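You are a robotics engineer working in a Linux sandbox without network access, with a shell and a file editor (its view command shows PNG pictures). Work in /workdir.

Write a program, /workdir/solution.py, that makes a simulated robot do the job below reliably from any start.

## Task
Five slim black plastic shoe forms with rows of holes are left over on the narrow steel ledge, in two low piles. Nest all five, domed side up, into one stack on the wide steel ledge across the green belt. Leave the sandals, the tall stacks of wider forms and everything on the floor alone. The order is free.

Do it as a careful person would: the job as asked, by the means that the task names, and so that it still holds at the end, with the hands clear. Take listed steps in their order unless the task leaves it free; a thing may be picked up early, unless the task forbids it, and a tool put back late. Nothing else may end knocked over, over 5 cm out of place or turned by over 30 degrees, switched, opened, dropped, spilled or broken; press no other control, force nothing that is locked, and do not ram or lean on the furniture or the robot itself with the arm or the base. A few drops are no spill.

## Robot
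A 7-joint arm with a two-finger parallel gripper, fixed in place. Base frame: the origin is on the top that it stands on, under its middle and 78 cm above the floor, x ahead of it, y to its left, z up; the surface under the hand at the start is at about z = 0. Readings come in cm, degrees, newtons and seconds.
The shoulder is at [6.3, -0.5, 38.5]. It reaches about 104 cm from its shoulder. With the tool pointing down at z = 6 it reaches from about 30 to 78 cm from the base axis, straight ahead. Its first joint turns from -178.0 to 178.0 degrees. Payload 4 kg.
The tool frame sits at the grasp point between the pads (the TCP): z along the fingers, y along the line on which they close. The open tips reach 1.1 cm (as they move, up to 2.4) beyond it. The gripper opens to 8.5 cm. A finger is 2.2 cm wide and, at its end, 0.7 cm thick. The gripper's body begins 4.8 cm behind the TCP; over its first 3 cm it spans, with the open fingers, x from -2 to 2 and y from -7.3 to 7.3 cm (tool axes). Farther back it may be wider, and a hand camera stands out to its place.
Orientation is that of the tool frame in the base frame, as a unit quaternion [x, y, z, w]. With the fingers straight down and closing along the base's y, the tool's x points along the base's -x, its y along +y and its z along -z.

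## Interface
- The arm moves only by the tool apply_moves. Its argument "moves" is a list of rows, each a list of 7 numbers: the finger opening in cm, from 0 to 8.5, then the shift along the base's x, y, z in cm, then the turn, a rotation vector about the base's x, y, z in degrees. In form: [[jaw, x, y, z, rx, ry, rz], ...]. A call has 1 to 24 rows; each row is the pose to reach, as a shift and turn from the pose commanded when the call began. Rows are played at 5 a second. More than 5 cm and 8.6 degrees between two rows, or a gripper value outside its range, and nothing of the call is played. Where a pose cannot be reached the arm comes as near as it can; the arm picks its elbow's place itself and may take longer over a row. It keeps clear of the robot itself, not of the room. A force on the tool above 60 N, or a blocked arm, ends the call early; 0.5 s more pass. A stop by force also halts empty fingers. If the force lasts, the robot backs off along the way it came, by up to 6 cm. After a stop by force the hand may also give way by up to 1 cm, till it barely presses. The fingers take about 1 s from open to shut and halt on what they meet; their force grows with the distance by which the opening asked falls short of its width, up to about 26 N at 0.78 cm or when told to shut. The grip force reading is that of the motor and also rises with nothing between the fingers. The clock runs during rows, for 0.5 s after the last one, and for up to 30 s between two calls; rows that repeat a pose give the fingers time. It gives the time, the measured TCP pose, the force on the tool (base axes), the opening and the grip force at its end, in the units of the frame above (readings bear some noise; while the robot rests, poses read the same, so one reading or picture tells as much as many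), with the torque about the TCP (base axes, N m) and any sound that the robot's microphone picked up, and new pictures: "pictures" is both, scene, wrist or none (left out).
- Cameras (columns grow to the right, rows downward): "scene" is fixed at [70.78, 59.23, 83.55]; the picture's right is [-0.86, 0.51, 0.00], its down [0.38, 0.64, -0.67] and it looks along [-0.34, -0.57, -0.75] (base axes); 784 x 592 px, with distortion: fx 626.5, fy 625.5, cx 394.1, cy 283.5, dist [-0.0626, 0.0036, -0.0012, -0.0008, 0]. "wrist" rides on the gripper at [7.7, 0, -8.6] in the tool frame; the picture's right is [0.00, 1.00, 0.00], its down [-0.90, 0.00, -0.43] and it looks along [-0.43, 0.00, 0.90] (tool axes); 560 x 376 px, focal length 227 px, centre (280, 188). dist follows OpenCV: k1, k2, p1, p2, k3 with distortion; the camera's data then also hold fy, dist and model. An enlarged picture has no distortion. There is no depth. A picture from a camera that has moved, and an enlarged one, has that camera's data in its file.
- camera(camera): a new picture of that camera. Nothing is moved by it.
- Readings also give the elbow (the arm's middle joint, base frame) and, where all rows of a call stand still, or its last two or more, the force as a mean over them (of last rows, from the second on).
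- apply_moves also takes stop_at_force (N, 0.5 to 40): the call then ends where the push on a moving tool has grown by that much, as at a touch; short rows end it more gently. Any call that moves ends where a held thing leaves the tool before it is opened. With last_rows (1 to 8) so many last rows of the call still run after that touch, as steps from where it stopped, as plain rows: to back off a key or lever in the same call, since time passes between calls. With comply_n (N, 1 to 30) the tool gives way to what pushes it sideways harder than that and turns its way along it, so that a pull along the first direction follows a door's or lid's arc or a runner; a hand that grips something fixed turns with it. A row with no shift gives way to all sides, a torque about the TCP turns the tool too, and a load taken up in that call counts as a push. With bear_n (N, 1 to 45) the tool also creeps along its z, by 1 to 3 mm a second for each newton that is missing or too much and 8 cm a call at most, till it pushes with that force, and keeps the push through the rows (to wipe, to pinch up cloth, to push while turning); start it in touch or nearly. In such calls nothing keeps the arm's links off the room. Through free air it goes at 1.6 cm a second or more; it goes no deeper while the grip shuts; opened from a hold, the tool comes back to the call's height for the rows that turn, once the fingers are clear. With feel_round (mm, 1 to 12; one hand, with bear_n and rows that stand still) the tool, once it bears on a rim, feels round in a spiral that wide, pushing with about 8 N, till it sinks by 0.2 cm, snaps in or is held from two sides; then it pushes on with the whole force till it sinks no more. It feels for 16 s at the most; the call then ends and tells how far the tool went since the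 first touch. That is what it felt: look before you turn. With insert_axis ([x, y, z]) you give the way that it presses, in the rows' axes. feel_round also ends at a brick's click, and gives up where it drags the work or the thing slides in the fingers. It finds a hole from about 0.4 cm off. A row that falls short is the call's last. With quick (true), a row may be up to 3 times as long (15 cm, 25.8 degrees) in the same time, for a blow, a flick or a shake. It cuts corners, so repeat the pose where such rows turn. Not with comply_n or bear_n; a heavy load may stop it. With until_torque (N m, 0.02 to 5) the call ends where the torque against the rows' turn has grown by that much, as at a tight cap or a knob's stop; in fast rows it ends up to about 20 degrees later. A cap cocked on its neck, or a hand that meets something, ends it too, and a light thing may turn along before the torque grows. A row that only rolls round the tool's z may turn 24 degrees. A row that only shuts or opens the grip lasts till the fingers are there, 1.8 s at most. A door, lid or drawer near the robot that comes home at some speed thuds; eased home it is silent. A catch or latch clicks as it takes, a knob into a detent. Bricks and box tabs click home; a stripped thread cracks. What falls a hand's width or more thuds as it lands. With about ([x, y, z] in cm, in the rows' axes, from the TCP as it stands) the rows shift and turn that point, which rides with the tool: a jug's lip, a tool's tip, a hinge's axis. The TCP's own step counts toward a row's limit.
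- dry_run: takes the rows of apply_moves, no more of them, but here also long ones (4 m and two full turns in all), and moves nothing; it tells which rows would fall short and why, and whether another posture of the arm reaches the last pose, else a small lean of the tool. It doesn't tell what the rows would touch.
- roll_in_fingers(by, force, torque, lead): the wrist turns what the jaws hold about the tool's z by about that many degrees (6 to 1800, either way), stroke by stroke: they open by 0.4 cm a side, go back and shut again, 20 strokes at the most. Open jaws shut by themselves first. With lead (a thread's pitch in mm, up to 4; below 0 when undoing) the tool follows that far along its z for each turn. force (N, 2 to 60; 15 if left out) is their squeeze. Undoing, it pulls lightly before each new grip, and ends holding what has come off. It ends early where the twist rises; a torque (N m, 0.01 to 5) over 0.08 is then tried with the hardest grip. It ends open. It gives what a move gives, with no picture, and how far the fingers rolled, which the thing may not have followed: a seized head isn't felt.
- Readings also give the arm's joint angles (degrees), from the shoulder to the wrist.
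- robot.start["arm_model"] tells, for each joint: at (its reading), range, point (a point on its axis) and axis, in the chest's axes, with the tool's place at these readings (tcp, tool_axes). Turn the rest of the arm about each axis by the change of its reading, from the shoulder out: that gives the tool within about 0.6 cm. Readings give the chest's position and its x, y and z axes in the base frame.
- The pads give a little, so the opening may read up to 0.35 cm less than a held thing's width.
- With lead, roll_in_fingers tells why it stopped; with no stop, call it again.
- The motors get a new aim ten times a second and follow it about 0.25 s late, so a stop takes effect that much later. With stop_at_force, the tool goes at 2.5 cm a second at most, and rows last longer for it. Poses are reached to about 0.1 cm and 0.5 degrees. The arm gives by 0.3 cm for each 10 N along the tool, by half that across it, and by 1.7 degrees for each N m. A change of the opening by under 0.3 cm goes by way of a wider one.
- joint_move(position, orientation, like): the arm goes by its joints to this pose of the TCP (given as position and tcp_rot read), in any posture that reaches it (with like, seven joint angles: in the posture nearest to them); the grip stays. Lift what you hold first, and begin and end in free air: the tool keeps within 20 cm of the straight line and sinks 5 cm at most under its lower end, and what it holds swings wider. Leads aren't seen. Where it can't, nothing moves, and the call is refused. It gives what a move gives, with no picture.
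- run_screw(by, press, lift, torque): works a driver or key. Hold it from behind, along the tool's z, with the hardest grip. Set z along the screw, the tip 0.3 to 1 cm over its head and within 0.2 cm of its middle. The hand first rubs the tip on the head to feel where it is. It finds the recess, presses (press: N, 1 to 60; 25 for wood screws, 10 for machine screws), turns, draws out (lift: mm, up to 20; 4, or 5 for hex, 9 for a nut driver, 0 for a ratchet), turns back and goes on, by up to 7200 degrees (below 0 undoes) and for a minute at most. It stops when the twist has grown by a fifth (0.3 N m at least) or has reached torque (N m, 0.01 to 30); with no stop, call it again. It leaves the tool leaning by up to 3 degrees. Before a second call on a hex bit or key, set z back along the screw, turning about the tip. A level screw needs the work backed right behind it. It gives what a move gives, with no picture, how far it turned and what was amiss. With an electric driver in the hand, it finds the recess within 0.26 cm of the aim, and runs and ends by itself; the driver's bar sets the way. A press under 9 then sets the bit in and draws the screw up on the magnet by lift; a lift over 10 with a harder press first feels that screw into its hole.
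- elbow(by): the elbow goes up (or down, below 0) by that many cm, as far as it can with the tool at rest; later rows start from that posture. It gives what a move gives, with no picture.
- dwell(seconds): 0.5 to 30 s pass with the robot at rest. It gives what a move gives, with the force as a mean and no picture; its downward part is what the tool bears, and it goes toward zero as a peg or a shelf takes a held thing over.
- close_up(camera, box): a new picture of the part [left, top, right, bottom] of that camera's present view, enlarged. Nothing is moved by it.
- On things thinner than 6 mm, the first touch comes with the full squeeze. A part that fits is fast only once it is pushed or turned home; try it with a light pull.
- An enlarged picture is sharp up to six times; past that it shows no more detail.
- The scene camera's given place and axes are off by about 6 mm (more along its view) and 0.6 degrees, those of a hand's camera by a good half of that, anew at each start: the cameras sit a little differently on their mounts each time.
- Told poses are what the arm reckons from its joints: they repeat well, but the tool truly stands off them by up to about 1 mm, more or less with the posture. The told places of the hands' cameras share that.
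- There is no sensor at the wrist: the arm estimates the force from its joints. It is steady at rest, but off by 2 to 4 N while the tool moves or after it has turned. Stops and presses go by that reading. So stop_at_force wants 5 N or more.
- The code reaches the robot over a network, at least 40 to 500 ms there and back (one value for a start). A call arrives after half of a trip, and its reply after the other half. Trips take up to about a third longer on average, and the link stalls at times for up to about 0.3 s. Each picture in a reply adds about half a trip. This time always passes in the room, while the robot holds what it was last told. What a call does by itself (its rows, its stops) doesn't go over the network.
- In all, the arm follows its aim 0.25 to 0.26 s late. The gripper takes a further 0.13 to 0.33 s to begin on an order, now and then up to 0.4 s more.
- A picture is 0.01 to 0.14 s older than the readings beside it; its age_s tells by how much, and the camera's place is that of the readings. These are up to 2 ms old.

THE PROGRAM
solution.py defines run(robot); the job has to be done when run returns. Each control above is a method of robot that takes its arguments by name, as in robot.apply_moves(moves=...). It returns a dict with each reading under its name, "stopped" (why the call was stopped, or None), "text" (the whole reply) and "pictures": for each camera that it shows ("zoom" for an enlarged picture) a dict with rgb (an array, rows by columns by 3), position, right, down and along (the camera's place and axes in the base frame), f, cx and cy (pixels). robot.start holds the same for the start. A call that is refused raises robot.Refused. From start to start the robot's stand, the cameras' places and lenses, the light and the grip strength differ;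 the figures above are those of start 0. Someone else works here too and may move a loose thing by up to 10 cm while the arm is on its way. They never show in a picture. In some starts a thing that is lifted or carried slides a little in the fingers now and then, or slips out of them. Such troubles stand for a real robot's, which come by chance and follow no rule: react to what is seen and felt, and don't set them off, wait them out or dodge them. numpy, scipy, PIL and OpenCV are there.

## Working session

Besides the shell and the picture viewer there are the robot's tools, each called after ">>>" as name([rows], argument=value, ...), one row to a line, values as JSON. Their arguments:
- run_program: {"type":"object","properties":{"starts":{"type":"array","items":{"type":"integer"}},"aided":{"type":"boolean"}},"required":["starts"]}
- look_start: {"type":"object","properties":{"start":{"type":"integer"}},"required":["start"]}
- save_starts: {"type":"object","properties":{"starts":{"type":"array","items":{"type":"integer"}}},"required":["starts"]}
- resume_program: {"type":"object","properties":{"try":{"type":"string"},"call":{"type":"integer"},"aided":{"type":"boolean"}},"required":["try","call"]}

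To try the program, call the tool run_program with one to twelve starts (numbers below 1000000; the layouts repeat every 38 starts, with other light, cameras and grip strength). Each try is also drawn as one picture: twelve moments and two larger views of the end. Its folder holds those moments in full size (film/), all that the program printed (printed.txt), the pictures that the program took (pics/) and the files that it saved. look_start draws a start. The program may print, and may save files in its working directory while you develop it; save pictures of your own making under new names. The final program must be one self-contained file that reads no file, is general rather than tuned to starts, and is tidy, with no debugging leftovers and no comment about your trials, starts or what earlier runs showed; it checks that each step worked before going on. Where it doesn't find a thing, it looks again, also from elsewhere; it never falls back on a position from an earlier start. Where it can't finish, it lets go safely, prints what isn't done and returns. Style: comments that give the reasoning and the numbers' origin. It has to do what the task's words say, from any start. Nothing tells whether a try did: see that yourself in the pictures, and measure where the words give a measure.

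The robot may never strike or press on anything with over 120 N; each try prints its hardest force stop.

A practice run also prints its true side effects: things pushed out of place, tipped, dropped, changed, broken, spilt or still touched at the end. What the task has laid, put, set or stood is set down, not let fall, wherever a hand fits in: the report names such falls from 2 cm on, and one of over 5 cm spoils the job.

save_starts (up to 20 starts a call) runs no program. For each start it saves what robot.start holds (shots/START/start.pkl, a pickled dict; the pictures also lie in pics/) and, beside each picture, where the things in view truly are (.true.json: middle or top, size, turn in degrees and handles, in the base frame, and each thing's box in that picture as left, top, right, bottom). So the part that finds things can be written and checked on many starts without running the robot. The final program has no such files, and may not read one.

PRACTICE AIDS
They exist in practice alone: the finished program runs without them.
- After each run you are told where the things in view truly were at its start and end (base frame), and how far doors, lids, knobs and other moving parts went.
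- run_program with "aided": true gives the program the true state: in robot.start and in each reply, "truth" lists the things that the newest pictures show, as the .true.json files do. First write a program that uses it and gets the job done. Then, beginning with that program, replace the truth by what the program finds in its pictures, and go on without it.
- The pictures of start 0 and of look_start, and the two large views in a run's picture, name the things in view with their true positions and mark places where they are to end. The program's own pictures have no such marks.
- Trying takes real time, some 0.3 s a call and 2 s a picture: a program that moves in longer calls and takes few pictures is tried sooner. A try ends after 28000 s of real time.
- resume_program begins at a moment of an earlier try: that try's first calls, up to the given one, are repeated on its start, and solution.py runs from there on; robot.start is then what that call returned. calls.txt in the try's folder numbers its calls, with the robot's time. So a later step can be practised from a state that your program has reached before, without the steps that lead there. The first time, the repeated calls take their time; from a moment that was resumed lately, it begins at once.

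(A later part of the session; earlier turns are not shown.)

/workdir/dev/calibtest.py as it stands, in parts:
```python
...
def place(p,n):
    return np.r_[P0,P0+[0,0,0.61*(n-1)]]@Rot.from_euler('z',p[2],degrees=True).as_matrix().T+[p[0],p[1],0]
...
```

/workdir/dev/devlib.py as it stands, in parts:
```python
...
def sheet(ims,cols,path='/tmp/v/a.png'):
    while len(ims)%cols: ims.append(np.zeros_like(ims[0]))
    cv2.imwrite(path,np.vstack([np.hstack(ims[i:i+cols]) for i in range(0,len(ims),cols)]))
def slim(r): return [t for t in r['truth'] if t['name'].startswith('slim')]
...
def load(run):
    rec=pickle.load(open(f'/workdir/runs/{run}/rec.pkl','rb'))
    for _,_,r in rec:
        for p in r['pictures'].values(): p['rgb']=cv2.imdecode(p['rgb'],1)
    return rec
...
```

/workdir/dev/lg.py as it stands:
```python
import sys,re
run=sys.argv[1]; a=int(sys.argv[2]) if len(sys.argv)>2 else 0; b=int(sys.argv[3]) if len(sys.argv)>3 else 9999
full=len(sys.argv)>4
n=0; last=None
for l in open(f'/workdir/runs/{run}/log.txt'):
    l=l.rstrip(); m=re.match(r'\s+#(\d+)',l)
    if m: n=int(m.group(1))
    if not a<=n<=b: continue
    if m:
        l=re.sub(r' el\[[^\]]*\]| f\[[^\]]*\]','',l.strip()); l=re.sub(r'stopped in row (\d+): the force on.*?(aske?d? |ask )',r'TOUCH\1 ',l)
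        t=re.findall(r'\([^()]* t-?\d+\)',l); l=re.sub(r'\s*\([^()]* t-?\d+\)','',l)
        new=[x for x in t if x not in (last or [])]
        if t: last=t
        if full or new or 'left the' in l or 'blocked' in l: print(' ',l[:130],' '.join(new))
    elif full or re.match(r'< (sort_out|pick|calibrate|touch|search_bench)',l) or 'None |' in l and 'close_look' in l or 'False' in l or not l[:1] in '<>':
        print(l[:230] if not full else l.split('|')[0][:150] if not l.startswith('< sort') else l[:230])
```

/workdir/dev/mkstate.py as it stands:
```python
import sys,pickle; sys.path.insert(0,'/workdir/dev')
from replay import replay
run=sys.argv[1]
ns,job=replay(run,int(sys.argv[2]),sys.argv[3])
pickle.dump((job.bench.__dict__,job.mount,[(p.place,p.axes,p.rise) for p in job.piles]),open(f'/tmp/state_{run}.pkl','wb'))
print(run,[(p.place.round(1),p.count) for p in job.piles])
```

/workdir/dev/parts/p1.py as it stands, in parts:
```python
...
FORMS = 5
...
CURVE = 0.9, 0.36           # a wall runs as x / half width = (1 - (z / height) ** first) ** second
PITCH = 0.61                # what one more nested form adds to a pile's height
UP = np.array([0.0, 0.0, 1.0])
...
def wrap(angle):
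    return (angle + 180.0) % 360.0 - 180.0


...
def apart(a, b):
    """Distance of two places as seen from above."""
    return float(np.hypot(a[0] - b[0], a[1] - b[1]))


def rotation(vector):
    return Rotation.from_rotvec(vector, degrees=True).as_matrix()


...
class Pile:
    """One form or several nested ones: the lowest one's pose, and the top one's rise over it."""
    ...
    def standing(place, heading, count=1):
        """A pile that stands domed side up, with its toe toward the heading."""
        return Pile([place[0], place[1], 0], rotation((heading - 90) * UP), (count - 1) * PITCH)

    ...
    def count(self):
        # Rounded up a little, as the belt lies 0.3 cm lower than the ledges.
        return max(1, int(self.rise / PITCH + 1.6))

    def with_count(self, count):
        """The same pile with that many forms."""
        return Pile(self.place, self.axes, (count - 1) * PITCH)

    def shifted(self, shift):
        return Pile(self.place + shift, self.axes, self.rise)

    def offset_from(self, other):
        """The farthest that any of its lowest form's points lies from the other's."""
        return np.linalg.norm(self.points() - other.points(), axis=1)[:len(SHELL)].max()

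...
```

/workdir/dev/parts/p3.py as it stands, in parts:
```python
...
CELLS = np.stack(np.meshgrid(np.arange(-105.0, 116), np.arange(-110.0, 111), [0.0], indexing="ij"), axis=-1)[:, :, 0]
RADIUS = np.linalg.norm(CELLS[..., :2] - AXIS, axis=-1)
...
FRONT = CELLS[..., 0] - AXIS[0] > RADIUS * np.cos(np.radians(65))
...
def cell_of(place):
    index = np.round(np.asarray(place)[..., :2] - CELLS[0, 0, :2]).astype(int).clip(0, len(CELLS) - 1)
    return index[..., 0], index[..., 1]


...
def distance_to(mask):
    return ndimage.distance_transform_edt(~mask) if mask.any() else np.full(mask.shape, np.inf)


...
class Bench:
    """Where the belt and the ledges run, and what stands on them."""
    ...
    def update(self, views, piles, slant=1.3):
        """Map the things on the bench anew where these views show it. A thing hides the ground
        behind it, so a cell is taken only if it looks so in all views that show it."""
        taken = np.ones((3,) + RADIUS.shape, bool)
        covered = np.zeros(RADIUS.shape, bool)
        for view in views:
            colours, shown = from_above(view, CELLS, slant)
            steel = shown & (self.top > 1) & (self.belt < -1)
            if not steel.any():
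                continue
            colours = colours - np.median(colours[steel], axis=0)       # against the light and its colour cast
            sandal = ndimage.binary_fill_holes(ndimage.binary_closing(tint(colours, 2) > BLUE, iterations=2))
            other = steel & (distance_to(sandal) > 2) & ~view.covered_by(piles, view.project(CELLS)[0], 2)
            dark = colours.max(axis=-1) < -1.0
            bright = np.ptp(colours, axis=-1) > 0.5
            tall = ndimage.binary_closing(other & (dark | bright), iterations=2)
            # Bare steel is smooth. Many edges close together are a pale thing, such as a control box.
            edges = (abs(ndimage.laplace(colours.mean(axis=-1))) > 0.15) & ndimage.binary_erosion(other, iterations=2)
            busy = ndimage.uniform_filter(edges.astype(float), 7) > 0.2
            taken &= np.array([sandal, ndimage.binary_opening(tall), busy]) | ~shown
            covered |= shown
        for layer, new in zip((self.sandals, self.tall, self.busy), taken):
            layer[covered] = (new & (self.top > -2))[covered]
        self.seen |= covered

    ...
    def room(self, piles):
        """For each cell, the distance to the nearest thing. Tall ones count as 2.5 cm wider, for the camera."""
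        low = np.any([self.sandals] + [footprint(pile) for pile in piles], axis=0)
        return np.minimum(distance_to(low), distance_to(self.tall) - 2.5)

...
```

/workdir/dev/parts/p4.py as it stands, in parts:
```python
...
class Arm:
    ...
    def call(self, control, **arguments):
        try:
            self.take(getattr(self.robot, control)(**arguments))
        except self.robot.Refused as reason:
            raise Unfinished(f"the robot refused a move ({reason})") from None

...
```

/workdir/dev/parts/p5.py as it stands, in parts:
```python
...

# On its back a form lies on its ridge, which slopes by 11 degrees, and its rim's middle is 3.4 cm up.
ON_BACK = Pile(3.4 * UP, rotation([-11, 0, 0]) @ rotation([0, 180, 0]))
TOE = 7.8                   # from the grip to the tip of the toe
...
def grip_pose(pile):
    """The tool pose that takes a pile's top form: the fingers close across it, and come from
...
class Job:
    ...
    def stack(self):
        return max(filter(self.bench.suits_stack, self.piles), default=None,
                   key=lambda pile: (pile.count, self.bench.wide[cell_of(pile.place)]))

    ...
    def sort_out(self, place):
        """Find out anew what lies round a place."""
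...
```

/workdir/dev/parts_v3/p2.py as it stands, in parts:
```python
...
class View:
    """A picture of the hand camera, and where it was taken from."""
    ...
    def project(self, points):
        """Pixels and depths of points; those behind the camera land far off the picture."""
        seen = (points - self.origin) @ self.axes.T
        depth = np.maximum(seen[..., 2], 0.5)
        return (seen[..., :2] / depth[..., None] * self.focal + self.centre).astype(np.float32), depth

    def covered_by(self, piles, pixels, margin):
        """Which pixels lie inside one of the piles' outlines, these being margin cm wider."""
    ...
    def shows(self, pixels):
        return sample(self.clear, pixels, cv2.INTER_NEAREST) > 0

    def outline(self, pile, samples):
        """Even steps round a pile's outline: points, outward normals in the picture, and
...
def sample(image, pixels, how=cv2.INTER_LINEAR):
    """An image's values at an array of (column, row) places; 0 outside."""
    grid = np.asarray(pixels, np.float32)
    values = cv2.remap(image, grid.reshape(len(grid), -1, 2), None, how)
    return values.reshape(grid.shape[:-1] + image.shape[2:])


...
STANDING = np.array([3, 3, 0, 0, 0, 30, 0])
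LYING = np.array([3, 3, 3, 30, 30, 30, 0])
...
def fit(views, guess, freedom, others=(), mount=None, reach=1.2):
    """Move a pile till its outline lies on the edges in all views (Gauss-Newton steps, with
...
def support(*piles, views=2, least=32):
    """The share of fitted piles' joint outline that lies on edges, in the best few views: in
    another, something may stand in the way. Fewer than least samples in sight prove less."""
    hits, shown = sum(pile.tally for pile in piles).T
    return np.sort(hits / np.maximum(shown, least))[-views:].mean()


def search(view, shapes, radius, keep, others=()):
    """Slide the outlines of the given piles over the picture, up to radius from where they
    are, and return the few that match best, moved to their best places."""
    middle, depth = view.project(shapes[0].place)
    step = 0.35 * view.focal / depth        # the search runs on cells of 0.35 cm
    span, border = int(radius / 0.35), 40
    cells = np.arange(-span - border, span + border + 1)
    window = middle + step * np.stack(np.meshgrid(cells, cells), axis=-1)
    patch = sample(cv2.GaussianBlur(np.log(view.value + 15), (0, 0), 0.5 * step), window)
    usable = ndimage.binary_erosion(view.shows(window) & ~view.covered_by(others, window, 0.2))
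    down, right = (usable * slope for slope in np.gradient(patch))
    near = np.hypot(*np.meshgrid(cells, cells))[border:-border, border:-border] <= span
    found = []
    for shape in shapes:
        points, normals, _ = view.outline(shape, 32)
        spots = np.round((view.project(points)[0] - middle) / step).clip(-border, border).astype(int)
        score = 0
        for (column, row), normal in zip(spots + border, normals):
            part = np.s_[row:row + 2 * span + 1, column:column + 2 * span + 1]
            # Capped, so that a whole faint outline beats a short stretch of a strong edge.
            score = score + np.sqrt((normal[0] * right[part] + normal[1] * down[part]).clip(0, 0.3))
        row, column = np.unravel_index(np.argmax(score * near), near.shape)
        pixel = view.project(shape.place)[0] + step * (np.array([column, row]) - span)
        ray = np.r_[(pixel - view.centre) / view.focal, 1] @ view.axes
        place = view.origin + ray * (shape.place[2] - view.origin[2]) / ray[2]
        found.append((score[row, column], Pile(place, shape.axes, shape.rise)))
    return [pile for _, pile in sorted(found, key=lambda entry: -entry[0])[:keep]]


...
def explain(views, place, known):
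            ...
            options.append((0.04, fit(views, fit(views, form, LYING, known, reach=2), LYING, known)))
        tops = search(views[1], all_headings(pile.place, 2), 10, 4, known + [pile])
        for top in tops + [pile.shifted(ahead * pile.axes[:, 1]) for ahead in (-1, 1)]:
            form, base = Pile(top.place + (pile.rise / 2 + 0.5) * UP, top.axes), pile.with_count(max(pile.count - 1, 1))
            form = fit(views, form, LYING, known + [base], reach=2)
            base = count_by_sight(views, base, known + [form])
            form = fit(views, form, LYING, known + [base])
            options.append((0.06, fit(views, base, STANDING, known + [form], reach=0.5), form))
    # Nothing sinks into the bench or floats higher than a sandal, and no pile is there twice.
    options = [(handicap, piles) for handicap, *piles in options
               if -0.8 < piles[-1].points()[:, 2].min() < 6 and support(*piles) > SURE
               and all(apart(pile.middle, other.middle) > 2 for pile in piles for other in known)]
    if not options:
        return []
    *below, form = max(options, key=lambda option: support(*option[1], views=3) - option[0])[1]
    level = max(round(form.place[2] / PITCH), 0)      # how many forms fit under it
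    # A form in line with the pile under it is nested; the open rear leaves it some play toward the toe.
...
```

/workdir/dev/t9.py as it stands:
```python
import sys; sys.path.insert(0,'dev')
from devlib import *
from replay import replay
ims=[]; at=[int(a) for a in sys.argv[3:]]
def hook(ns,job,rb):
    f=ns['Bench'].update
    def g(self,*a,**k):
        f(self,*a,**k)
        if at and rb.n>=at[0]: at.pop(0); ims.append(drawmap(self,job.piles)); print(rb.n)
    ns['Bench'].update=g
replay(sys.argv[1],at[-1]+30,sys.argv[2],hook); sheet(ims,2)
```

```bash
cd /workdir; python3 dev/lg.py 021_start41 23 29 f | cut -c1-130;  python3 dev/lg.py 021_start41 176 187 f | cut -c1-150; sed -n 33,60p dev/devlib.py; cat > dev/pv.py <<'E'
"""pv.py RUN call... : crop wrist pictures round the point X Y"""
import sys; sys.path.insert(0,'/workdir/dev')
from devlib import *
rec=pickle.load(open(f'/workdir/runs/{sys.argv[1]}/rec.pkl','rb')); x,y=map(float,sys.argv[2].split(',')); ims=[]
for c in map(int,sys.argv[3:]):
    r=dict(rec[c-1][2]); r['pictures']={k:dict(p,rgb=cv2.imdecode(p['rgb'],1)) for k,p in r['pictures'].items()}
    v=View(r,np.zeros(6)); px,d=v.project(np.array([x,y,2.])); h=int(14*v.focal/d)
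    im=(255*(v.rgb[...,::-1]/255.)**0.55).astype('u1')
    ims.append(cv2.resize(cv2.getRectSubPix(im,(2*h,2*h),(float(px[0]),float(px[1]))),(400,400),interpolation=cv2.INTER_CUBIC))
sheet(ims,3)
E
python3 dev/pv.py 021_start41 78,2 30 31 32
```

```text
  #23 apply1 t89.5 p[75.18, -3.33, 12.0] w8.52 J7 -54 
  #24 apply19 t94.1 p[75.29, -3.26, 2.54] w8.52 J7 -54 
  #25 apply3 t96.2 p[75.29, -3.25, 2.55] w7.40 J7 -54 
< pick P(-1.8,0.0,1.3 h180 t180 n1.00 s0.00) 
< fetch P(-1.8,0.0,1.3 h180 t180 n1.00 s0.00) 
> deliver [P(-1.8,0.0,1.3 h180 t180 n1.00 s0.00) P(43.0,46.0,0.0 h-129 t0 n1.00 s0.00) None]
> carry [P(-1.8,0.0,1.3 h180 t180 n1.00 s0.00) P(43.0,46.0,0.0 h-129 t0 n1.00 s0.00)]
  #26 apply22 t98.6 p[81.6, 3.52, 8.53] w5.04 J7 -35 stopped in row 8: the held thing left the tool; the commanded pose is 
< carry False 
> let_go []
  #27 apply3 t100.4 p[81.55, 3.3, 8.45] w6.52 J7 -35 
  #28 apply2 t101.6 p[80.97, 3.29, 13.45] w6.52 J7 -36 
  #29 apply3 t103.7 p[80.97, 3.29, 13.41] w8.52 J7 -36 
< let_go None 
> sort_out [[81.0, 3.3, 13.4]]
  #176 apply3 t740.2 p[74.98, 3.32, 35.81] w5.40 J7 2 
  #177 apply7 t742.6 p[79.09, 4.55, 10.64] w5.40 J7 -44 
  #178 apply21 t746.3 p[79.12, 4.65, 7.55] w5.40 J7 -44 stopped in row 14: the force on the tool changed by as much as was ask 
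< touch P(78.2,3.5,2.3 h136 t40 n1.59 s0.00) 
  #179 apply1 t748.1 p[79.04, 4.67, 10.39] w5.40 J7 -44 
> touch [P(78.2,3.5,2.3 h136 t40 n1.00 s0.95) 2.5]
  #180 apply3 t750.8 p[79.04, 4.67, 10.5] w2.48 J7 -44 
  #181 apply1 t751.9 p[79.11, 4.61, 10.55] w2.48 J7 -44 
  #182 apply17 t754.9 p[79.16, 4.57, 8.44] w2.48 J7 -44 stopped in row 11: the force on the tool changed by as much as was ask 
< touch P(78.2,3.5,2.3 h136 t40 n1.55 s0.00) 
  #183 apply1 t755.9 p[79.17, 4.59, 8.43] w2.52 J7 -44 
  #184 apply15 t760.7 p[81.46, 14.19, 8.11] w2.48 J7 -51 
  #185 apply2 t761.9 p[80.64, 14.08, 13.14] w2.48 J7 -50 
  #186 apply3 t764.4 p[80.65, 14.06, 13.09] w8.52 J7 -51 
< slide None 
> sort_out [[79.5, 8.3, 2.3]]
  #187 apply11 t767.4 p[78.78, -2.81, 21.98] w8.52 J7 -70 PIC (79.3,4.7,4.1 y43 t40) (76.8,0.5,2.9 y58 t0) (77.0,0.4,2.3 y58 t0) (43.1,46.2,2.3 y141 t
def load(run):
    rec=pickle.load(open(f'/workdir/runs/{run}/rec.pkl','rb'))
    for _,_,r in rec:
        for p in r['pictures'].values(): p['rgb']=cv2.imdecode(p['rgb'],1)
    return rec
def truepiles(r):
    T=sorted(slim(r),key=lambda t:t['centre'][2]); G=[]
    for t in T:
        for g in G:
            if apart(g[0]['centre'],t['centre'])<3: g.append(t); break
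        else: G.append([t])
    return G
```

View /tmp/v/a.png

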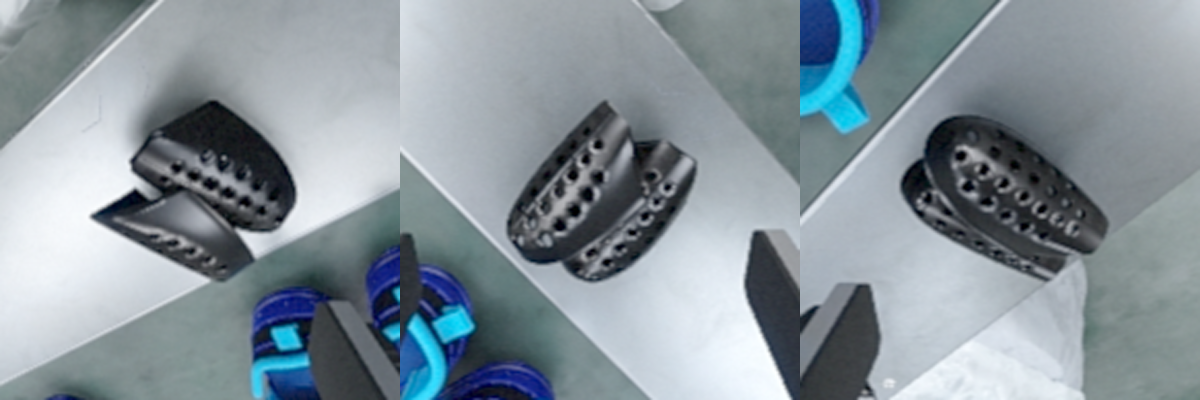

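```bash
cd /workdir; python3 dev/lg.py 021_start42 12 33 f | cut -c1-140 | grep -v "close_look\|touch"; python3 dev/t9.py 021_start42 parts 5 23; cat dev/t10.py
```

```text
  #12 apply16 t59.0 p[56.66, 57.68, 23.14] w8.53 J7 4 PIC (42.6,40.6,3.6 y-147 t0) (42.6,40.6,2.9 y-147 t0) (42.6,40.5,2.3 y-147 t0) (56.6,5
  #13 apply16 t63.1 p[46.18, 62.15, 21.99] w8.53 J7 74 PIC 
< sort_out None | [P(42.7,40.5,0.0 h-57 t0 n3.00 s0.98) P(56.7,57.3,0.0 h2 t0 n2.00 s1.00)]
> move_one [[P(42.7,40.5,0.0 h-57 t0 n3.00 s0.98) P(56.7,57.3,0.0 h2 t0 n2.00 s1.00)]]
> fetch [P(42.7,40.5,0.0 h-57 t0 n3.00 s0.98) P(65.0,-10.0,0.0 h170 t0 n1.00 s0.00)]
  #14 apply22 t69.2 p[38.71, 4.71, 35.93] w8.53 J7 -23 
  #15 apply2 t70.3 p[38.75, 4.69, 35.95] w8.53 J7 -22 PIC 
  #16 apply14 t74.0 p[40.47, 38.13, 35.91] w8.53 J7 15 PIC 
  #17 apply17 t78.3 p[42.7, 40.46, 11.99] w8.53 J7 83 PIC 
  #18 apply3 t80.6 p[42.72, 40.46, 12.04] w2.47 J7 84 
  #19 apply1 t81.6 p[42.6, 40.54, 8.82] w2.47 J7 83 
  #20 apply17 t84.1 p[42.67, 40.6, 7.13] w2.47 J7 83 stopped in row 8: the force on the tool changed by as much as was aske 
  #21 apply2 t85.2 p[42.6, 40.51, 12.11] w2.47 J7 82 
  #22 apply3 t87.5 p[42.63, 40.55, 12.1] w8.53 J7 82 
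  #23 apply2 t88.7 p[42.68, 40.52, 12.0] w8.53 J7 83 PIC (42.6,40.6,2.3 y-147 t0)
> bring_out [P(42.6,40.5,0.0 h-57 t0 n3.00 s1.00)]
> slide [P(42.6,40.5,0.0 h-57 t0 n3.00 s1.00) [7.7, 2.1, 0.0]]
  #24 apply3 t90.9 p[42.68, 40.51, 12.0] w5.41 J7 83 
  #25 apply1 t91.8 p[42.67, 40.58, 8.94] w5.41 J7 82 
  #26 apply21 t95.6 p[42.66, 40.56, 5.3] w5.59 J7 83 stopped in row 15: the force on the tool changed by as much as was ask 
  #27 apply1 t96.5 p[42.69, 40.51, 5.27] w5.59 J7 83 
  #28 apply12 t100.4 p[50.36, 42.66, 5.26] w5.59 J7 85 
  #29 apply2 t101.5 p[50.42, 42.48, 10.09] w5.59 J7 85 
  #30 apply3 t103.5 p[50.38, 42.53, 10.09] w8.53 J7 85 
< slide None 
> sort_out [[46.5, 41.6, 0.0]]
  #31 apply22 t108.6 p[53.6, 36.12, 24.09] w8.53 J7 -16 
  #32 apply8 t111.0 p[54.28, 33.93, 21.89] w8.53 J7 -49 PIC (50.7,42.1,3.4 y-147 t1) (50.4,42.4,2.9 y-147 t0) (50.2,42.8,2.3 y-147 t0)
  #33 apply17 t115.2 p[46.82, 41.81, 23.22] w8.53 J7 20 PIC 
13
23
DIVERGED at 35
"""Offline: run sort_out's vision on every recorded three-view look and compare with the truth."""
import sys,re,glob,os; sys.path.insert(0,'dev')
from devlib import *
for n in ('p4','p5'): exec(open(f'/workdir/dev/parts/{n}.py').read())
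def P(s):
    x,y,z,h,t,n=map(float,re.match(r'([-\d.]+),([-\d.]+),([-\d.]+) h([-\d]+) t([-\d]+) n([-\d.]+)',s).groups()); p=Pile.standing((x,y),h,n); return p
def d(p): return 'P(%.1f,%.1f,%.1f h%.0f t%.0f n%d)'%(*p.place,p.heading,np.degrees(np.arccos(np.clip(p.axes[2,2],-1,1))),p.count)
for dd in sorted(sum([glob.glob(f'runs/{a}*') for a in sys.argv[1:]],[])):
    run=dd[5:]; log=open(dd+'/log.txt').read().split('\n'); rec=load(run)
    mount=np.array([float(x) for x in re.findall(r'mount \[(.*)\]','\n'.join(log))[-1].split()])
    job=Job.__new__(Job); job.mount=mount
    job.bench=Bench([View(r,mount) for _,_,r in rec if r.get('pictures')][:5]); seen=set(); bad=0; k=0
    for i,l in enumerate(log):
        if not l.startswith('> sort_out'): continue
        j=next((k for k in range(i,len(log)) if log[k].startswith('< sort_out')),None)
        if j is None: continue
        ns=[int(re.match(r'\s+#(\d+)',x).group(1)) for x in log[i:j] if re.match(r'\s+#(\d+)',x) and 'PIC' in x]
        place=np.array(eval(l[11:])[0]); views=[View(rec[n-1][2],mount) for n in ns]
        T=max((slim(rec[n-1][2]) for n in ns),key=len); T=[t for t in T if apart(t['centre'],place)<17]
        key=str([t['centre'] for t in T])
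        if key in seen or not T: continue
        seen.add(key); k+=1
        prev=next(x for x in log[i::-1] if x.startswith('< ') or x.startswith('> survey'))
        job.piles=[P(s) for s in prev.split('|')[-1].split('P(')[1:]]
        job.piles=[p for p in job.piles if apart(p.place,place)<14]
        far=FORMS-len(T); Job.missing=property(lambda s:FORMS-far-sum(p.count for p in s.piles))
        job.look_round=lambda place:views
        job.sort_out(place); got=[p for p in job.piles if min(apart(p.middle,t['centre']) for t in T)<4 or apart(p.place,place)<15]
        if sum(p.count for p in got)!=len(T) or not all(p.stands for p in got):
            print(run,ns[0],'OK ' if sum(p.count for p in got)==len(T) else 'BAD',' '.join(map(d,got)),'|',' '.join('(%.1f,%.1f,%.1f y%.0f t%.0f)'%(*t['centre'],t['yaw'],t['tilt']) for t in T),flush=True)
    print(run,k,'looks',flush=True)
```

View /tmp/v/a.png

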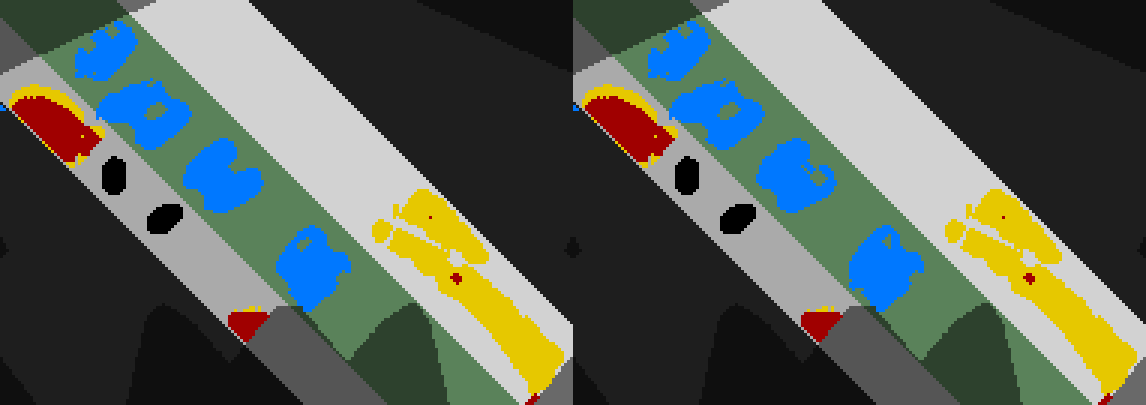

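```bash
cd /workdir; python3 dev/mkstate.py 021_start42 23 parts; python3 - <<'E'
import sys,pickle; sys.path.insert(0,'dev')
from devlib import *
for n in ('p4','p5'): exec(open(f'/workdir/dev/parts/{n}.py').read())
d,m,P=pickle.load(open('/tmp/state_021_start42.pkl','rb'))
b=Bench.__new__(Bench); b.__dict__=d; P=[Pile(*p) for p in P]
p=min(P,key=lambda p:p.place[0]); c=cell_of(p.middle)
print(distance_to(b.sandals)[c],distance_to(b.tall)[c],b.room([q for q in P if q is not p])[c],grip_pose(p) is not None)
print(CELLS[b.sandals&(np.linalg.norm(CELLS-p.place,axis=-1)<10)])
E
python3 dev/pv.py 021_start42 43,40 1 16 17
```

```text
021_start42 [(array([56.7, 57.3,  0. ]), 2), (array([42.6, 40.5,  0. ]), 3)]
3.605551275463989 32.64965543462902 3.605551275463989 True
[[40. 39.  0.]]
```

View /tmp/v/a.png

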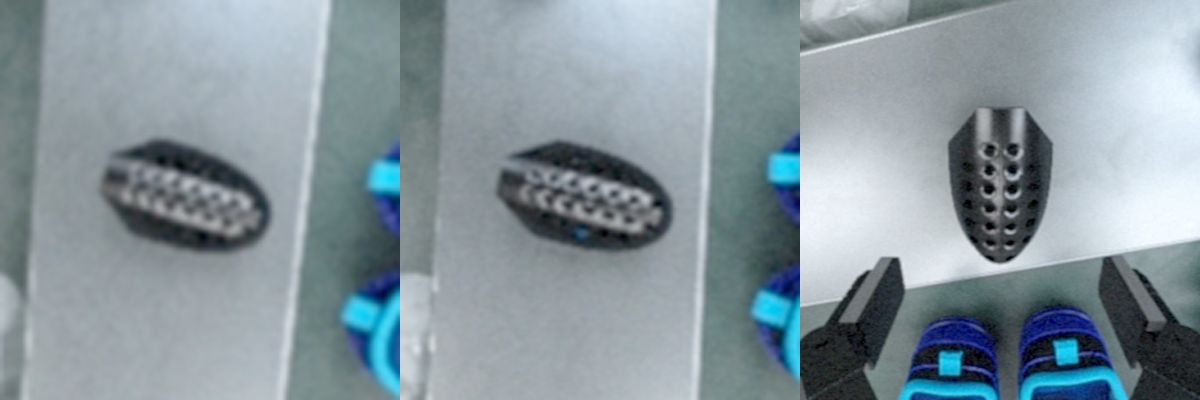

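```bash
cd /workdir; python3 - <<'E'
def sub(f,a,b,n=1):
    p='/workdir/dev/parts/'+f; t=open(p).read(); assert t.count(a)==n,(f,a,t.count(a)); open(p,'w').write(t.replace(a,b))
sub('p3.py','''iterations=2))
            other =''','''iterations=2))
            sandal = ndimage.binary_propagation(ndimage.binary_opening(sandal), mask=sandal)     # without blue glints
            other =''')
E
cat > dev/mkodd.py <<'E'
"""Collect three-view looks at untidy scenes from the runs into /tmp/odd/*.pkl"""
import sys,re,glob,os; sys.path.insert(0,'dev')
from devlib import *
os.makedirs('/workdir/dev/odd',exist_ok=True)
for dd in sorted(sum([glob.glob(f'runs/{a}*') for a in sys.argv[1:]],[])):
    if not os.path.exists(dd+'/rec.pkl'): continue
    run=dd[5:]; log=open(dd+'/log.txt').read().split('\n'); rec=pickle.load(open(dd+'/rec.pkl','rb'))
    m=re.findall(r'mount \[(.*)\]','\n'.join(log))
    if not m: continue
    mount=np.array([float(x) for x in m[-1].split()]); seen={}
    for i,l in enumerate(log):
        if not l.startswith('> sort_out'): continue
        j=next((k for k in range(i,len(log)) if log[k].startswith('< sort_out')),None)
        if j is None: continue
        ns=[int(re.match(r'\s+#(\d+)',x).group(1)) for x in log[i:j] if re.match(r'\s+#(\d+)',x) and 'PIC' in x]
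        if len(ns)!=3 or not rec[ns[0]-1][2].get('truth'): continue
        place=np.array(eval(l[11:])[0])
        T={}
        for n in ns:
            for t in slim(rec[n-1][2]):
                if not any(np.linalg.norm(np.subtract(k,t['centre']))<0.25 for k in T): T[tuple(t['centre'])]=t
        T=[t for t in T.values() if apart(t['centre'],place)<15]
        odd=any(t['tilt']>6 for t in T) or any(0.75<apart(a['centre'],b['centre'])<9 for a in T for b in T)
        key=str(sorted(np.round(np.array(t['centre'])/2).tolist() for t in T))
        if not odd or seen.get(key,0)>=4: continue
        seen[key]=seen.get(key,0)+1
        prev=next(x for x in log[i::-1] if x.startswith('< ') or x.startswith('> survey'))
        first=[r for _,_,r in rec if r.get('pictures')][:5]
        pickle.dump(dict(mount=mount,place=place,replies=[rec[n-1][2] for n in ns],T=T,prev=prev,first=first),open(f'/workdir/dev/odd/{run}_{ns[0]:03d}.pkl','wb'))
        print(run,ns[0],' '.join('(%.1f,%.1f,%.1f y%.0f t%.0f)'%(*t['centre'],t['yaw'],t['tilt']) for t in T))
E
python3 dev/mkodd.py 014 015 016 017 018 019 020 021 | cut -c1-190
```

```text
015_start2 61 (43.4,47.1,2.3 y139 t0) (33.2,35.1,2.9 y139 t6) (34.6,36.8,2.3 y140 t0)
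016_start2 110 (46.2,48.1,2.3 y140 t0) (43.1,44.3,2.7 y140 t4)
016_start2 519 (37.7,36.3,2.3 y146 t0) (34.1,30.2,2.3 y151 t0)
016_start2 565 (30.7,25.1,2.3 y148 t0) (29.3,23.2,2.9 y147 t6)
016_start2 1010 (24.2,-30.3,1.0 y-93 t167)
016_start2 1028 (24.1,-30.8,1.0 y-101 t167)
016_start2 1046 (23.1,-30.5,1.0 y-100 t167)
016_start2 1064 (22.2,-30.4,1.0 y-97 t167)
017_start20 56 (78.4,3.2,2.9 y41 t2) (78.9,2.5,2.3 y41 t0)
017_start23 333 (43.5,46.1,2.3 y139 t0) (43.4,46.0,2.9 y139 t0) (43.3,45.9,3.5 y139 t0) (43.2,45.8,4.1 y139 t0) (42.9,45.5,4.6 y139 t1)
018_start24 73 (76.4,1.7,3.4 y33 t1) (76.6,1.3,2.9 y33 t0) (76.8,1.0,2.3 y33 t0) (62.6,-7.2,2.3 y95 t0)
018_start27 99 (43.6,47.3,2.3 y139 t0) (43.3,46.9,2.9 y139 t0) (43.0,46.6,3.4 y139 t1)
019_start30 153 (59.4,-9.2,1.3 y-126 t168) (60.1,-18.6,2.3 y91 t0)
019_start30 178 (59.3,-7.5,1.3 y-65 t168) (73.9,-7.9,2.3 y52 t0)
019_start32 165 (44.6,46.2,2.3 y138 t0) (44.5,46.0,2.9 y138 t0) (40.9,41.5,2.9 y141 t6)
020_start30 11 (59.3,-7.5,1.3 y-65 t168)
020_start30 28 (59.6,-8.0,1.3 y-64 t167)
021_start40 69 (37.6,24.5,1.3 y-134 t167)
021_start41 30 (79.2,4.7,4.1 y43 t40) (76.6,0.5,2.9 y58 t0) (76.8,0.4,2.3 y58 t0)
021_start41 62 (53.7,42.1,1.3 y-137 t167)
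021_start41 88 (79.2,4.7,4.1 y43 t40) (76.6,0.5,2.9 y58 t0) (76.8,0.4,2.3 y58 t0)
021_start41 171 (79.2,4.7,4.1 y43 t40) (76.6,0.5,2.9 y58 t0) (76.8,0.4,2.3 y58 t0)
021_start41 187 (79.3,4.7,4.1 y43 t40) (76.8,0.5,2.9 y58 t0) (77.0,0.4,2.3 y58 t0)
021_start41 226 (79.3,4.7,4.1 y43 t39) (76.9,0.5,2.9 y58 t0) (77.1,0.3,2.3 y58 t0)
021_start41 249 (79.3,4.7,4.1 y43 t39) (76.9,0.5,2.9 y58 t0) (77.1,0.3,2.3 y58 t0)
021_start41 256 (79.3,4.7,4.1 y43 t39)
021_start41 264 (79.3,4.7,4.1 y43 t39) (76.9,0.5,2.9 y58 t0) (77.1,0.3,2.3 y58 t0)
021_start41 268 (79.3,4.7,4.1 y43 t39) (76.9,0.5,2.9 y58 t0) (77.1,0.3,2.3 y58 t0)
021_start42 32 (50.7,42.1,3.4 y-147 t1) (50.4,42.4,2.9 y-147 t0) (50.2,42.8,2.3 y-147 t0)
021_start42 63 (32.9,23.6,1.3 y-133 t167)
021_start42 224 (65.3,-9.9,2.9 y82 t0) (65.8,-10.0,2.3 y82 t0) (65.0,-9.9,3.4 y82 t0) (66.1,-10.1,5.0 y82 t9)
021_start42 240 (65.3,-9.9,2.9 y82 t0) (65.8,-10.0,2.3 y82 t0) (65.0,-9.9,3.4 y82 t0) (40.3,-6.4,1.3 y-120 t143) (50.8,-7.7,2.7 y88 t9)
```

```bash
cd /workdir; rm dev/odd/021_start41_256.pkl dev/odd/016_start2_10[246]*; cat > dev/t12.py <<'E'
"""Offline sort_out on the collected untidy scenes."""
import sys,re,glob,os; sys.path.insert(0,'dev')
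from devlib import *
from multiprocessing import Pool
for n in ('p4','p5'): exec(open(f'/workdir/dev/parts/{n}.py').read())
cv2.setNumThreads(1)
def P(s):
    x,y,z,h,t,n=map(float,re.match(r'([-\d.]+),([-\d.]+),([-\d.]+) h([-\d]+) t([-\d]+) n([-\d.]+)',s).groups()); return Pile.standing((x,y),h,n)
def tilt(p): return np.degrees(np.arccos(np.clip(p.axes[2,2],-1,1)))
def d(p): return 'P(%.1f,%.1f,%.1f h%.0f t%.0f n%d s%.2f)'%(*p.middle,p.heading,tilt(p),p.count,support(p) if p.tally is not None else 0)
def dec(r): return dict(r,pictures={k:dict(p,rgb=cv2.imdecode(p['rgb'],1)) for k,p in r['pictures'].items()})
class B: ground=FRONT&(RADIUS>25)&(RADIUS<98)
def one(f):
    c=pickle.load(open(f,'rb')); mount,place,T=c['mount'],c['place'],c['T']
    job=Job.__new__(Job); job.mount=mount; job.calibrated=True; job.bench=B
    views=[View(dec(r),mount) for r in c['replies']]
    job.piles=[P(s) for s in c['prev'].split('|')[-1].split('P(')[1:]]
    job.piles=[p for p in job.piles if apart(p.place,place)<14]
    near=lambda p:min(apart(p.middle,t['centre']) for t in T)<4 or apart(p.place,place)<15
    far=FORMS-len(T); Job.missing=property(lambda s:FORMS-far-sum(p.count for p in s.piles if near(p)))
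    job.look_round=lambda place:views
    t0=time.time(); job.sort_out(place); got=[p for p in job.piles if near(p)]
    ok=sum(p.count for p in got)==len(T) and all(any(apart(p.middle,t['centre'])<1.0 and abs(tilt(p)-t['tilt'])<10 for p in got) for t in T)
    return ok,'%s %s %.0fs %s | %s'%(os.path.basename(f)[:-4],'OK ' if ok else 'BAD',time.time()-t0,' '.join(map(d,got)),' '.join('(%.1f,%.1f,%.1f h%.0f t%.0f)'%(*t['centre'],wrap(t['yaw']+90),t['tilt']) for t in T))
if __name__=='__main__':
    F=sorted(f for f in glob.glob('dev/odd/*.pkl') if len(sys.argv)<2 or any(a in f for a in sys.argv[1:]))
    R=Pool(2).map(one,F,1)
    for ok,s in R:
        if not ok or len(sys.argv)>1: print(s[:260])
    print(sum(ok for ok,_ in R),'of',len(R), 'max time',max(int(s.split()[2][:-1]) for _,s in R))
E
OMP_NUM_THREADS=1 OPENBLAS_NUM_THREADS=1 python3 dev/t12.py
```

```text
017_start23_333 BAD 26s P(43.4,46.2,2.6 h-132 t0 n2 s0.99) P(42.8,45.6,4.5 h-132 t2 n1 s0.97) | (43.5,46.1,2.3 h-131 t0) (43.4,46.0,2.9 h-131 t0) (43.3,45.9,3.5 h-131 t0) (43.2,45.8,4.1 h-131 t0) (42.9,45.5,4.6 h-131 t1)
018_start24_073 BAD 34s P(62.6,-7.3,2.3 h-175 t0 n1 s0.99) P(76.8,0.9,2.3 h124 t0 n1 s0.96) P(76.3,1.6,3.3 h123 t1 n1 s1.00) | (76.4,1.7,3.4 h123 t1) (76.6,1.3,2.9 h123 t0) (76.8,1.0,2.3 h123 t0) (62.6,-7.2,2.3 h-175 t0)
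018_start27_099 BAD 14s P(43.6,47.2,2.3 h-131 t0 n1 s0.99) P(43.0,46.5,3.3 h-131 t1 n1 s0.99) | (43.6,47.3,2.3 h-131 t0) (43.3,46.9,2.9 h-131 t0) (43.0,46.6,3.4 h-131 t1)
021_start41_030 BAD 4s P(76.8,0.3,2.6 h149 t0 n2 s0.94) P(78.4,3.7,4.2 h129 t15 n1 s0.68) | (79.2,4.7,4.1 h133 t40) (76.6,0.5,2.9 h148 t0) (76.8,0.4,2.3 h148 t0)
021_start41_088 BAD 25s P(76.9,0.3,2.6 h147 t0 n2 s0.00) | (79.2,4.7,4.1 h133 t40) (76.6,0.5,2.9 h148 t0) (76.8,0.4,2.3 h148 t0)
021_start41_187 BAD 22s  | (79.3,4.7,4.1 h133 t40) (76.8,0.5,2.9 h148 t0) (77.0,0.4,2.3 h148 t0)
021_start41_226 BAD 21s  | (79.3,4.7,4.1 h133 t39) (76.9,0.5,2.9 h148 t0) (77.1,0.3,2.3 h148 t0)
021_start41_249 BAD 20s P(77.2,0.2,2.6 h149 t0 n2 s0.00) | (79.3,4.7,4.1 h133 t39) (76.9,0.5,2.9 h148 t0) (77.1,0.3,2.3 h148 t0)
021_start41_264 BAD 24s P(77.1,0.3,2.6 h148 t0 n2 s0.00) | (79.3,4.7,4.1 h133 t39) (76.9,0.5,2.9 h148 t0) (77.1,0.3,2.3 h148 t0)
021_start42_032 BAD 4s P(50.5,42.3,2.9 h-56 t0 n3 s0.93) P(50.4,42.5,3.2 h-57 t9 n1 s0.88) | (50.7,42.1,3.4 h-57 t1) (50.4,42.4,2.9 h-57 t0) (50.2,42.8,2.3 h-57 t0)
021_start42_224 BAD 4s P(65.6,-10.1,3.2 h172 t0 n4 s0.86) P(66.0,-10.2,4.9 h173 t9 n1 s1.00) | (65.3,-9.9,2.9 h172 t0) (65.8,-10.0,2.3 h172 t0) (65.0,-9.9,3.4 h172 t0) (66.1,-10.1,5.0 h172 t9)
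021_start42_240 BAD 16s P(65.6,-10.0,2.9 h172 t0 n3 s0.00) | (65.3,-9.9,2.9 h172 t0) (65.8,-10.0,2.3 h172 t0) (65.0,-9.9,3.4 h172 t0) (40.3,-6.4,1.3 h-30 t143) (50.8,-7.7,2.7 h178 t9)
16 of 28 max time 34
```

```bash
cd /workdir; cp -r dev/parts dev/parts_v4; python3 - <<'E'
t=open('/workdir/dev/parts/p2.py').read()
a=t.index('def search('); 
t=t[:a]+'''def search(views, shapes, radius, keep, others=()):
    """Slide the given piles over the bench, up to radius from where they are, and return the
    few different ones whose outlines match best, moved to their best places."""
    steps = np.arange(-radius, radius + 0.1, 0.4)
    shifts = np.array([(x, y, 0) for x in steps for y in steps if np.hypot(x, y) <= radius], np.float32)
    scores = np.zeros((len(shapes), len(shifts)))
    for view in views:
        blur = 0.2 * view.focal / view.project(shapes[0].place)[1]      # half a step
        pixels = np.stack(np.meshgrid(*map(np.arange, view.value.shape[::-1])), axis=-1).astype(np.float32)
        usable = ndimage.minimum_filter(view.shows(pixels) & ~view.covered_by(others, pixels, 0.2), int(4 * blur) + 1)
        down, right = np.gradient(cv2.GaussianBlur(np.log(view.value + 15), (0, 0), blur))
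        slopes = (2 * blur * usable[..., None] * np.stack([right, down], axis=-1)).astype(np.float32)
        for score, shape in zip(scores, shapes):
            points, normals, _ = view.outline(shape, 32)
            lighter = np.einsum("psk,pk->ps", sample(slopes, view.project(points[:, None] + shifts)[0]), normals)
            # Capped, so that a whole faint outline beats a short stretch of a strong edge.
            score += np.sqrt(lighter.clip(0, 0.3)).sum(axis=0)
    found = []
    for k in np.argsort(-scores.max(axis=1)):
        pile = shapes[k].shifted(shifts[np.argmax(scores[k])])
        if len(found) < keep and all(pile.offset_from(other) > 1.5 for other in found):
            found.append(pile)
    return found


def all_headings(place, count):
    return [Pile.standing(place, heading, count) for heading in range(0, 360, 10)]


def all_attitudes(place, rolls, lift=0.0):
    """Single forms with all headings, rolled about their length, and that far over the bench."""
    forms = [Pile(form.place, form.axes @ rotation([0, roll, 0])) for form in all_headings(place, 1) for roll in rolls]
    return [form.shifted((lift - form.points()[:, 2].min()) * UP) for form in forms]


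def find_standing(view, place, radius, count, freedom):
    """The standing pile that fits best within radius of a place."""
    guesses = search([view], all_headings(place, count), radius, keep=5)
    return max((fit([view], guess, freedom) for guess in guesses), key=support)


def count_by_sight(views, pile, others=(), most=FORMS):
    """A standing pile with the count that fits best; that takes views from its sides."""
    return max((fit(views, pile.with_count(count), STANDING, others) for count in range(1, most + 1)),
               key=lambda pile: support(pile, views=3))


def explain(views, place, known):
    """What best explains the outline at a place where no neat pile stands: a pile that is hard to
    see, a form that leans or lies on its back, or a form that lies askew on a pile. The freer
    a guess, the better it has to fit."""
    most = max(FORMS - sum(pile.count for pile in known), 1)

    def settled(form, others):
        return fit(views, fit(views, form, LYING, others, reach=2), LYING, others)

    options = [(0.04, settled(form, known))
               for form in search(views, all_attitudes(place, (0, 35, -35, 70, -70, 110, -110, 145, -145, 180)), 7, 5, known)]
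    for guess in search(views, all_headings(place, 2), 8, 3, known):
        pile = count_by_sight(views, guess, known, most)
        options.append((0, pile))
        if most == 1:
            continue
        level = pile.with_count(1).shifted((pile.rise / 2 + 0.5) * UP)
        tops = search(views, all_attitudes(pile.place, (0, 35, -35, 180), 0.5), 10, 4, known + [pile])
        for form in tops + [level.shifted(ahead * pile.axes[:, 1]) for ahead in (-1, 1)]:
            base = pile.with_count(max(pile.count - 1, 1))
            form = fit(views, form, LYING, known + [base], reach=2)
            base = count_by_sight(views, base, known + [form], most - 1)
            form = fit(views, form, LYING, known + [base])
            options.append((0.06, fit(views, base, STANDING, known + [form], reach=0.5), form))
'''+t[t.index('    # Nothing sinks into the bench'):]
open('/workdir/dev/parts/p2.py','w').write(t)
E
OMP_NUM_THREADS=1 OPENBLAS_NUM_THREADS=1 python3 dev/t12.py
```

```text
017_start23_333 BAD 46s P(43.4,46.2,2.6 h-132 t0 n2 s0.99) P(42.8,45.6,4.5 h-132 t2 n1 s0.97) | (43.5,46.1,2.3 h-131 t0) (43.4,46.0,2.9 h-131 t0) (43.3,45.9,3.5 h-131 t0) (43.2,45.8,4.1 h-131 t0) (42.9,45.5,4.6 h-131 t1)
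018_start24_073 BAD 60s P(62.6,-7.3,2.3 h-175 t0 n1 s0.99) P(76.8,0.9,2.3 h124 t0 n1 s0.97) P(76.3,1.6,3.3 h123 t1 n1 s1.00) | (76.4,1.7,3.4 h123 t1) (76.6,1.3,2.9 h123 t0) (76.8,1.0,2.3 h123 t0) (62.6,-7.2,2.3 h-175 t0)
018_start27_099 BAD 26s P(43.6,47.2,2.3 h-131 t0 n1 s0.99) P(43.0,46.5,3.3 h-131 t1 n1 s0.99) | (43.6,47.3,2.3 h-131 t0) (43.3,46.9,2.9 h-131 t0) (43.0,46.6,3.4 h-131 t1)
019_start30_153 BAD 33s P(60.1,-18.7,2.3 h-178 t0 n1 s0.97) | (59.4,-9.2,1.3 h-36 t168) (60.1,-18.6,2.3 h-179 t0)
019_start30_178 BAD 40s P(73.9,-7.9,2.3 h142 t0 n1 s0.99) | (59.3,-7.5,1.3 h25 t168) (73.9,-7.9,2.3 h142 t0)
021_start42_032 BAD 8s P(50.5,42.3,2.9 h-56 t0 n3 s0.93) P(50.4,42.5,3.2 h-57 t9 n1 s0.88) | (50.7,42.1,3.4 h-57 t1) (50.4,42.4,2.9 h-57 t0) (50.2,42.8,2.3 h-57 t0)
021_start42_224 BAD 8s P(65.6,-10.1,3.2 h172 t0 n4 s0.86) P(66.0,-10.2,4.9 h173 t9 n1 s1.00) | (65.3,-9.9,2.9 h172 t0) (65.8,-10.0,2.3 h172 t0) (65.0,-9.9,3.4 h172 t0) (66.1,-10.1,5.0 h172 t9)
021_start42_240 BAD 20s P(65.6,-10.0,2.9 h172 t0 n3 s0.00) P(50.7,-7.8,2.7 h178 t9 n1 s0.89) | (65.3,-9.9,2.9 h172 t0) (65.8,-10.0,2.3 h172 t0) (65.0,-9.9,3.4 h172 t0) (40.3,-6.4,1.3 h-30 t143) (50.8,-7.7,2.7 h178 t9)
20 of 28 max time 60
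```

```bash
cd /workdir; python3 - <<'E'
def sub(f,a,b,n=1):
    p='/workdir/dev/parts/'+f; t=open(p).read(); assert t.count(a)==n,(f,a,t.count(a)); open(p,'w').write(t.replace(a,b))
sub('p2.py','''    forms = [Pile(form.place, form.axes @ rotation([0, roll, 0])) for form in all_headings(place, 1) for roll in rolls]
''','''    turns = [rotation([-RIDGE_SLOPE * abs(roll) / 180, 0, 0]) @ rotation([0, roll, 0]) for roll in rolls]
    forms = [Pile(form.place, form.axes @ turn) for form in all_headings(place, 1) for turn in turns]
''')
sub('p1.py','''PITCH = 0.61 ''','''RIDGE_SLOPE = 11            # of the dome's top line, on which a form rests when it lies on its back
PITCH = 0.61 ''')
sub('p5.py','''# On its back a form lies on its ridge, which slopes by 11 degrees, and its rim's middle is 3.4 cm up.
ON_BACK = Pile(3.4 * UP, rotation([-11, 0, 0])''','''# A form that lies on its back has its rim's middle 3.4 cm up.
ON_BACK = Pile(3.4 * UP, rotation([-RIDGE_SLOPE, 0, 0])''')
sub('p2.py','(0, 35, -35, 70, -70, 110, -110, 145, -145, 180)','range(-135, 181, 45)')
sub('p2.py','(0, 35, -35, 180)','(-35, 0, 35)')
sub('p2.py','''    def settled(form, others):
        return fit(views, fit(views, form, LYING, others, reach=2), LYING, others)

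    options = [(0.04, settled(form, known))
''','''    options = [(0.04, fit(views, fit(views, form, LYING, known, reach=2), LYING, known))
''')
sub('p2.py','''    most = max(FORMS - sum(pile.count for pile in known), 1)

''','''    most = FORMS - sum(pile.count for pile in known)
''')
E
export OMP_NUM_THREADS=1 OPENBLAS_NUM_THREADS=1; python3 dev/t12.py; python3 - <<'E'
import sys,cProfile,pstats; sys.path.insert(0,'dev'); sys.argv=['x']
import t12
cProfile.run("t12.one('dev/odd/021_start41_187.pkl')",'/tmp/p'); pstats.Stats('/tmp/p').sort_stats('cumtime').print_stats(14)
E
```

```text
017_start23_333 BAD 32s P(43.4,46.2,2.6 h-132 t0 n2 s0.99) P(42.8,45.6,4.5 h-132 t2 n1 s0.97) | (43.5,46.1,2.3 h-131 t0) (43.4,46.0,2.9 h-131 t0) (43.3,45.9,3.5 h-131 t0) (43.2,45.8,4.1 h-131 t0) (42.9,45.5,4.6 h-131 t1)
018_start24_073 BAD 44s P(62.6,-7.3,2.3 h-175 t0 n1 s0.99) P(76.8,0.9,2.3 h124 t0 n1 s0.97) P(76.3,1.6,3.3 h123 t1 n1 s1.00) | (76.4,1.7,3.4 h123 t1) (76.6,1.3,2.9 h123 t0) (76.8,1.0,2.3 h123 t0) (62.6,-7.2,2.3 h-175 t0)
018_start27_099 BAD 21s P(43.6,47.2,2.3 h-131 t0 n1 s0.99) P(43.0,46.5,3.3 h-131 t1 n1 s0.99) | (43.6,47.3,2.3 h-131 t0) (43.3,46.9,2.9 h-131 t0) (43.0,46.6,3.4 h-131 t1)
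021_start42_032 BAD 7s P(50.5,42.3,2.9 h-56 t0 n3 s0.93) P(50.4,42.5,3.2 h-57 t9 n1 s0.88) | (50.7,42.1,3.4 h-57 t1) (50.4,42.4,2.9 h-57 t0) (50.2,42.8,2.3 h-57 t0)
021_start42_224 BAD 7s P(65.6,-10.1,3.2 h172 t0 n4 s0.86) P(66.0,-10.2,4.9 h173 t9 n1 s1.00) | (65.3,-9.9,2.9 h172 t0) (65.8,-10.0,2.3 h172 t0) (65.0,-9.9,3.4 h172 t0) (66.1,-10.1,5.0 h172 t9)
021_start42_240 BAD 12s P(65.6,-10.0,2.9 h172 t0 n3 s0.00) P(50.6,-7.9,2.3 h-178 t0 n1 s0.95) P(50.7,-7.8,2.7 h178 t9 n1 s0.91) | (65.3,-9.9,2.9 h172 t0) (65.8,-10.0,2.3 h172 t0) (65.0,-9.9,3.4 h172 t0) (40.3,-6.4,1.3 h-30 t143) (50.8,-7.7,2.7 h178 t9)
22 of 28 max time 44
Wed Dec 23 11:46:26 2026    /tmp/p

         3361723 function calls (3357761 primitive calls) in 7.271 seconds

   Ordered by: cumulative time
   List reduced from 315 to 14 due to restriction <14>

   ncalls  tottime  percall  cumtime  percall filename:lineno(function)
        1    0.000    0.000    7.271    7.271 {built-in method builtins.exec}
        1    0.001    0.001    7.271    7.271 <string>:1(<module>)
        1    0.000    0.000    7.270    7.270 /workdir/dev/t12.py:13(one)
        1    0.001    0.001    7.245    7.245 <string>:164(sort_out)
        1    0.003    0.003    6.519    6.519 <string>:214(explain)
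       13    0.722    0.056    4.280    0.329 <string>:166(search)
      206    0.197    0.001    2.899    0.014 <string>:118(fit)
    16141    1.829    0.000    1.861    0.000 <string>:39(project)
6037/2133    0.002    0.000    1.848    0.001 {built-in method builtins.max}
       24    0.000    0.000    1.636    0.068 <string>:208(count_by_sight)
      126    0.000    0.000    1.633    0.013 <string>:210(<genexpr>)
     6536    0.253    0.000    1.266    0.000 <string>:59(outline)
     4304    0.292    0.000    0.931    0.000 <string>:88(edge_offsets)
     4327    0.383    0.000    0.912    0.000 <string>:45(covered_by)
```

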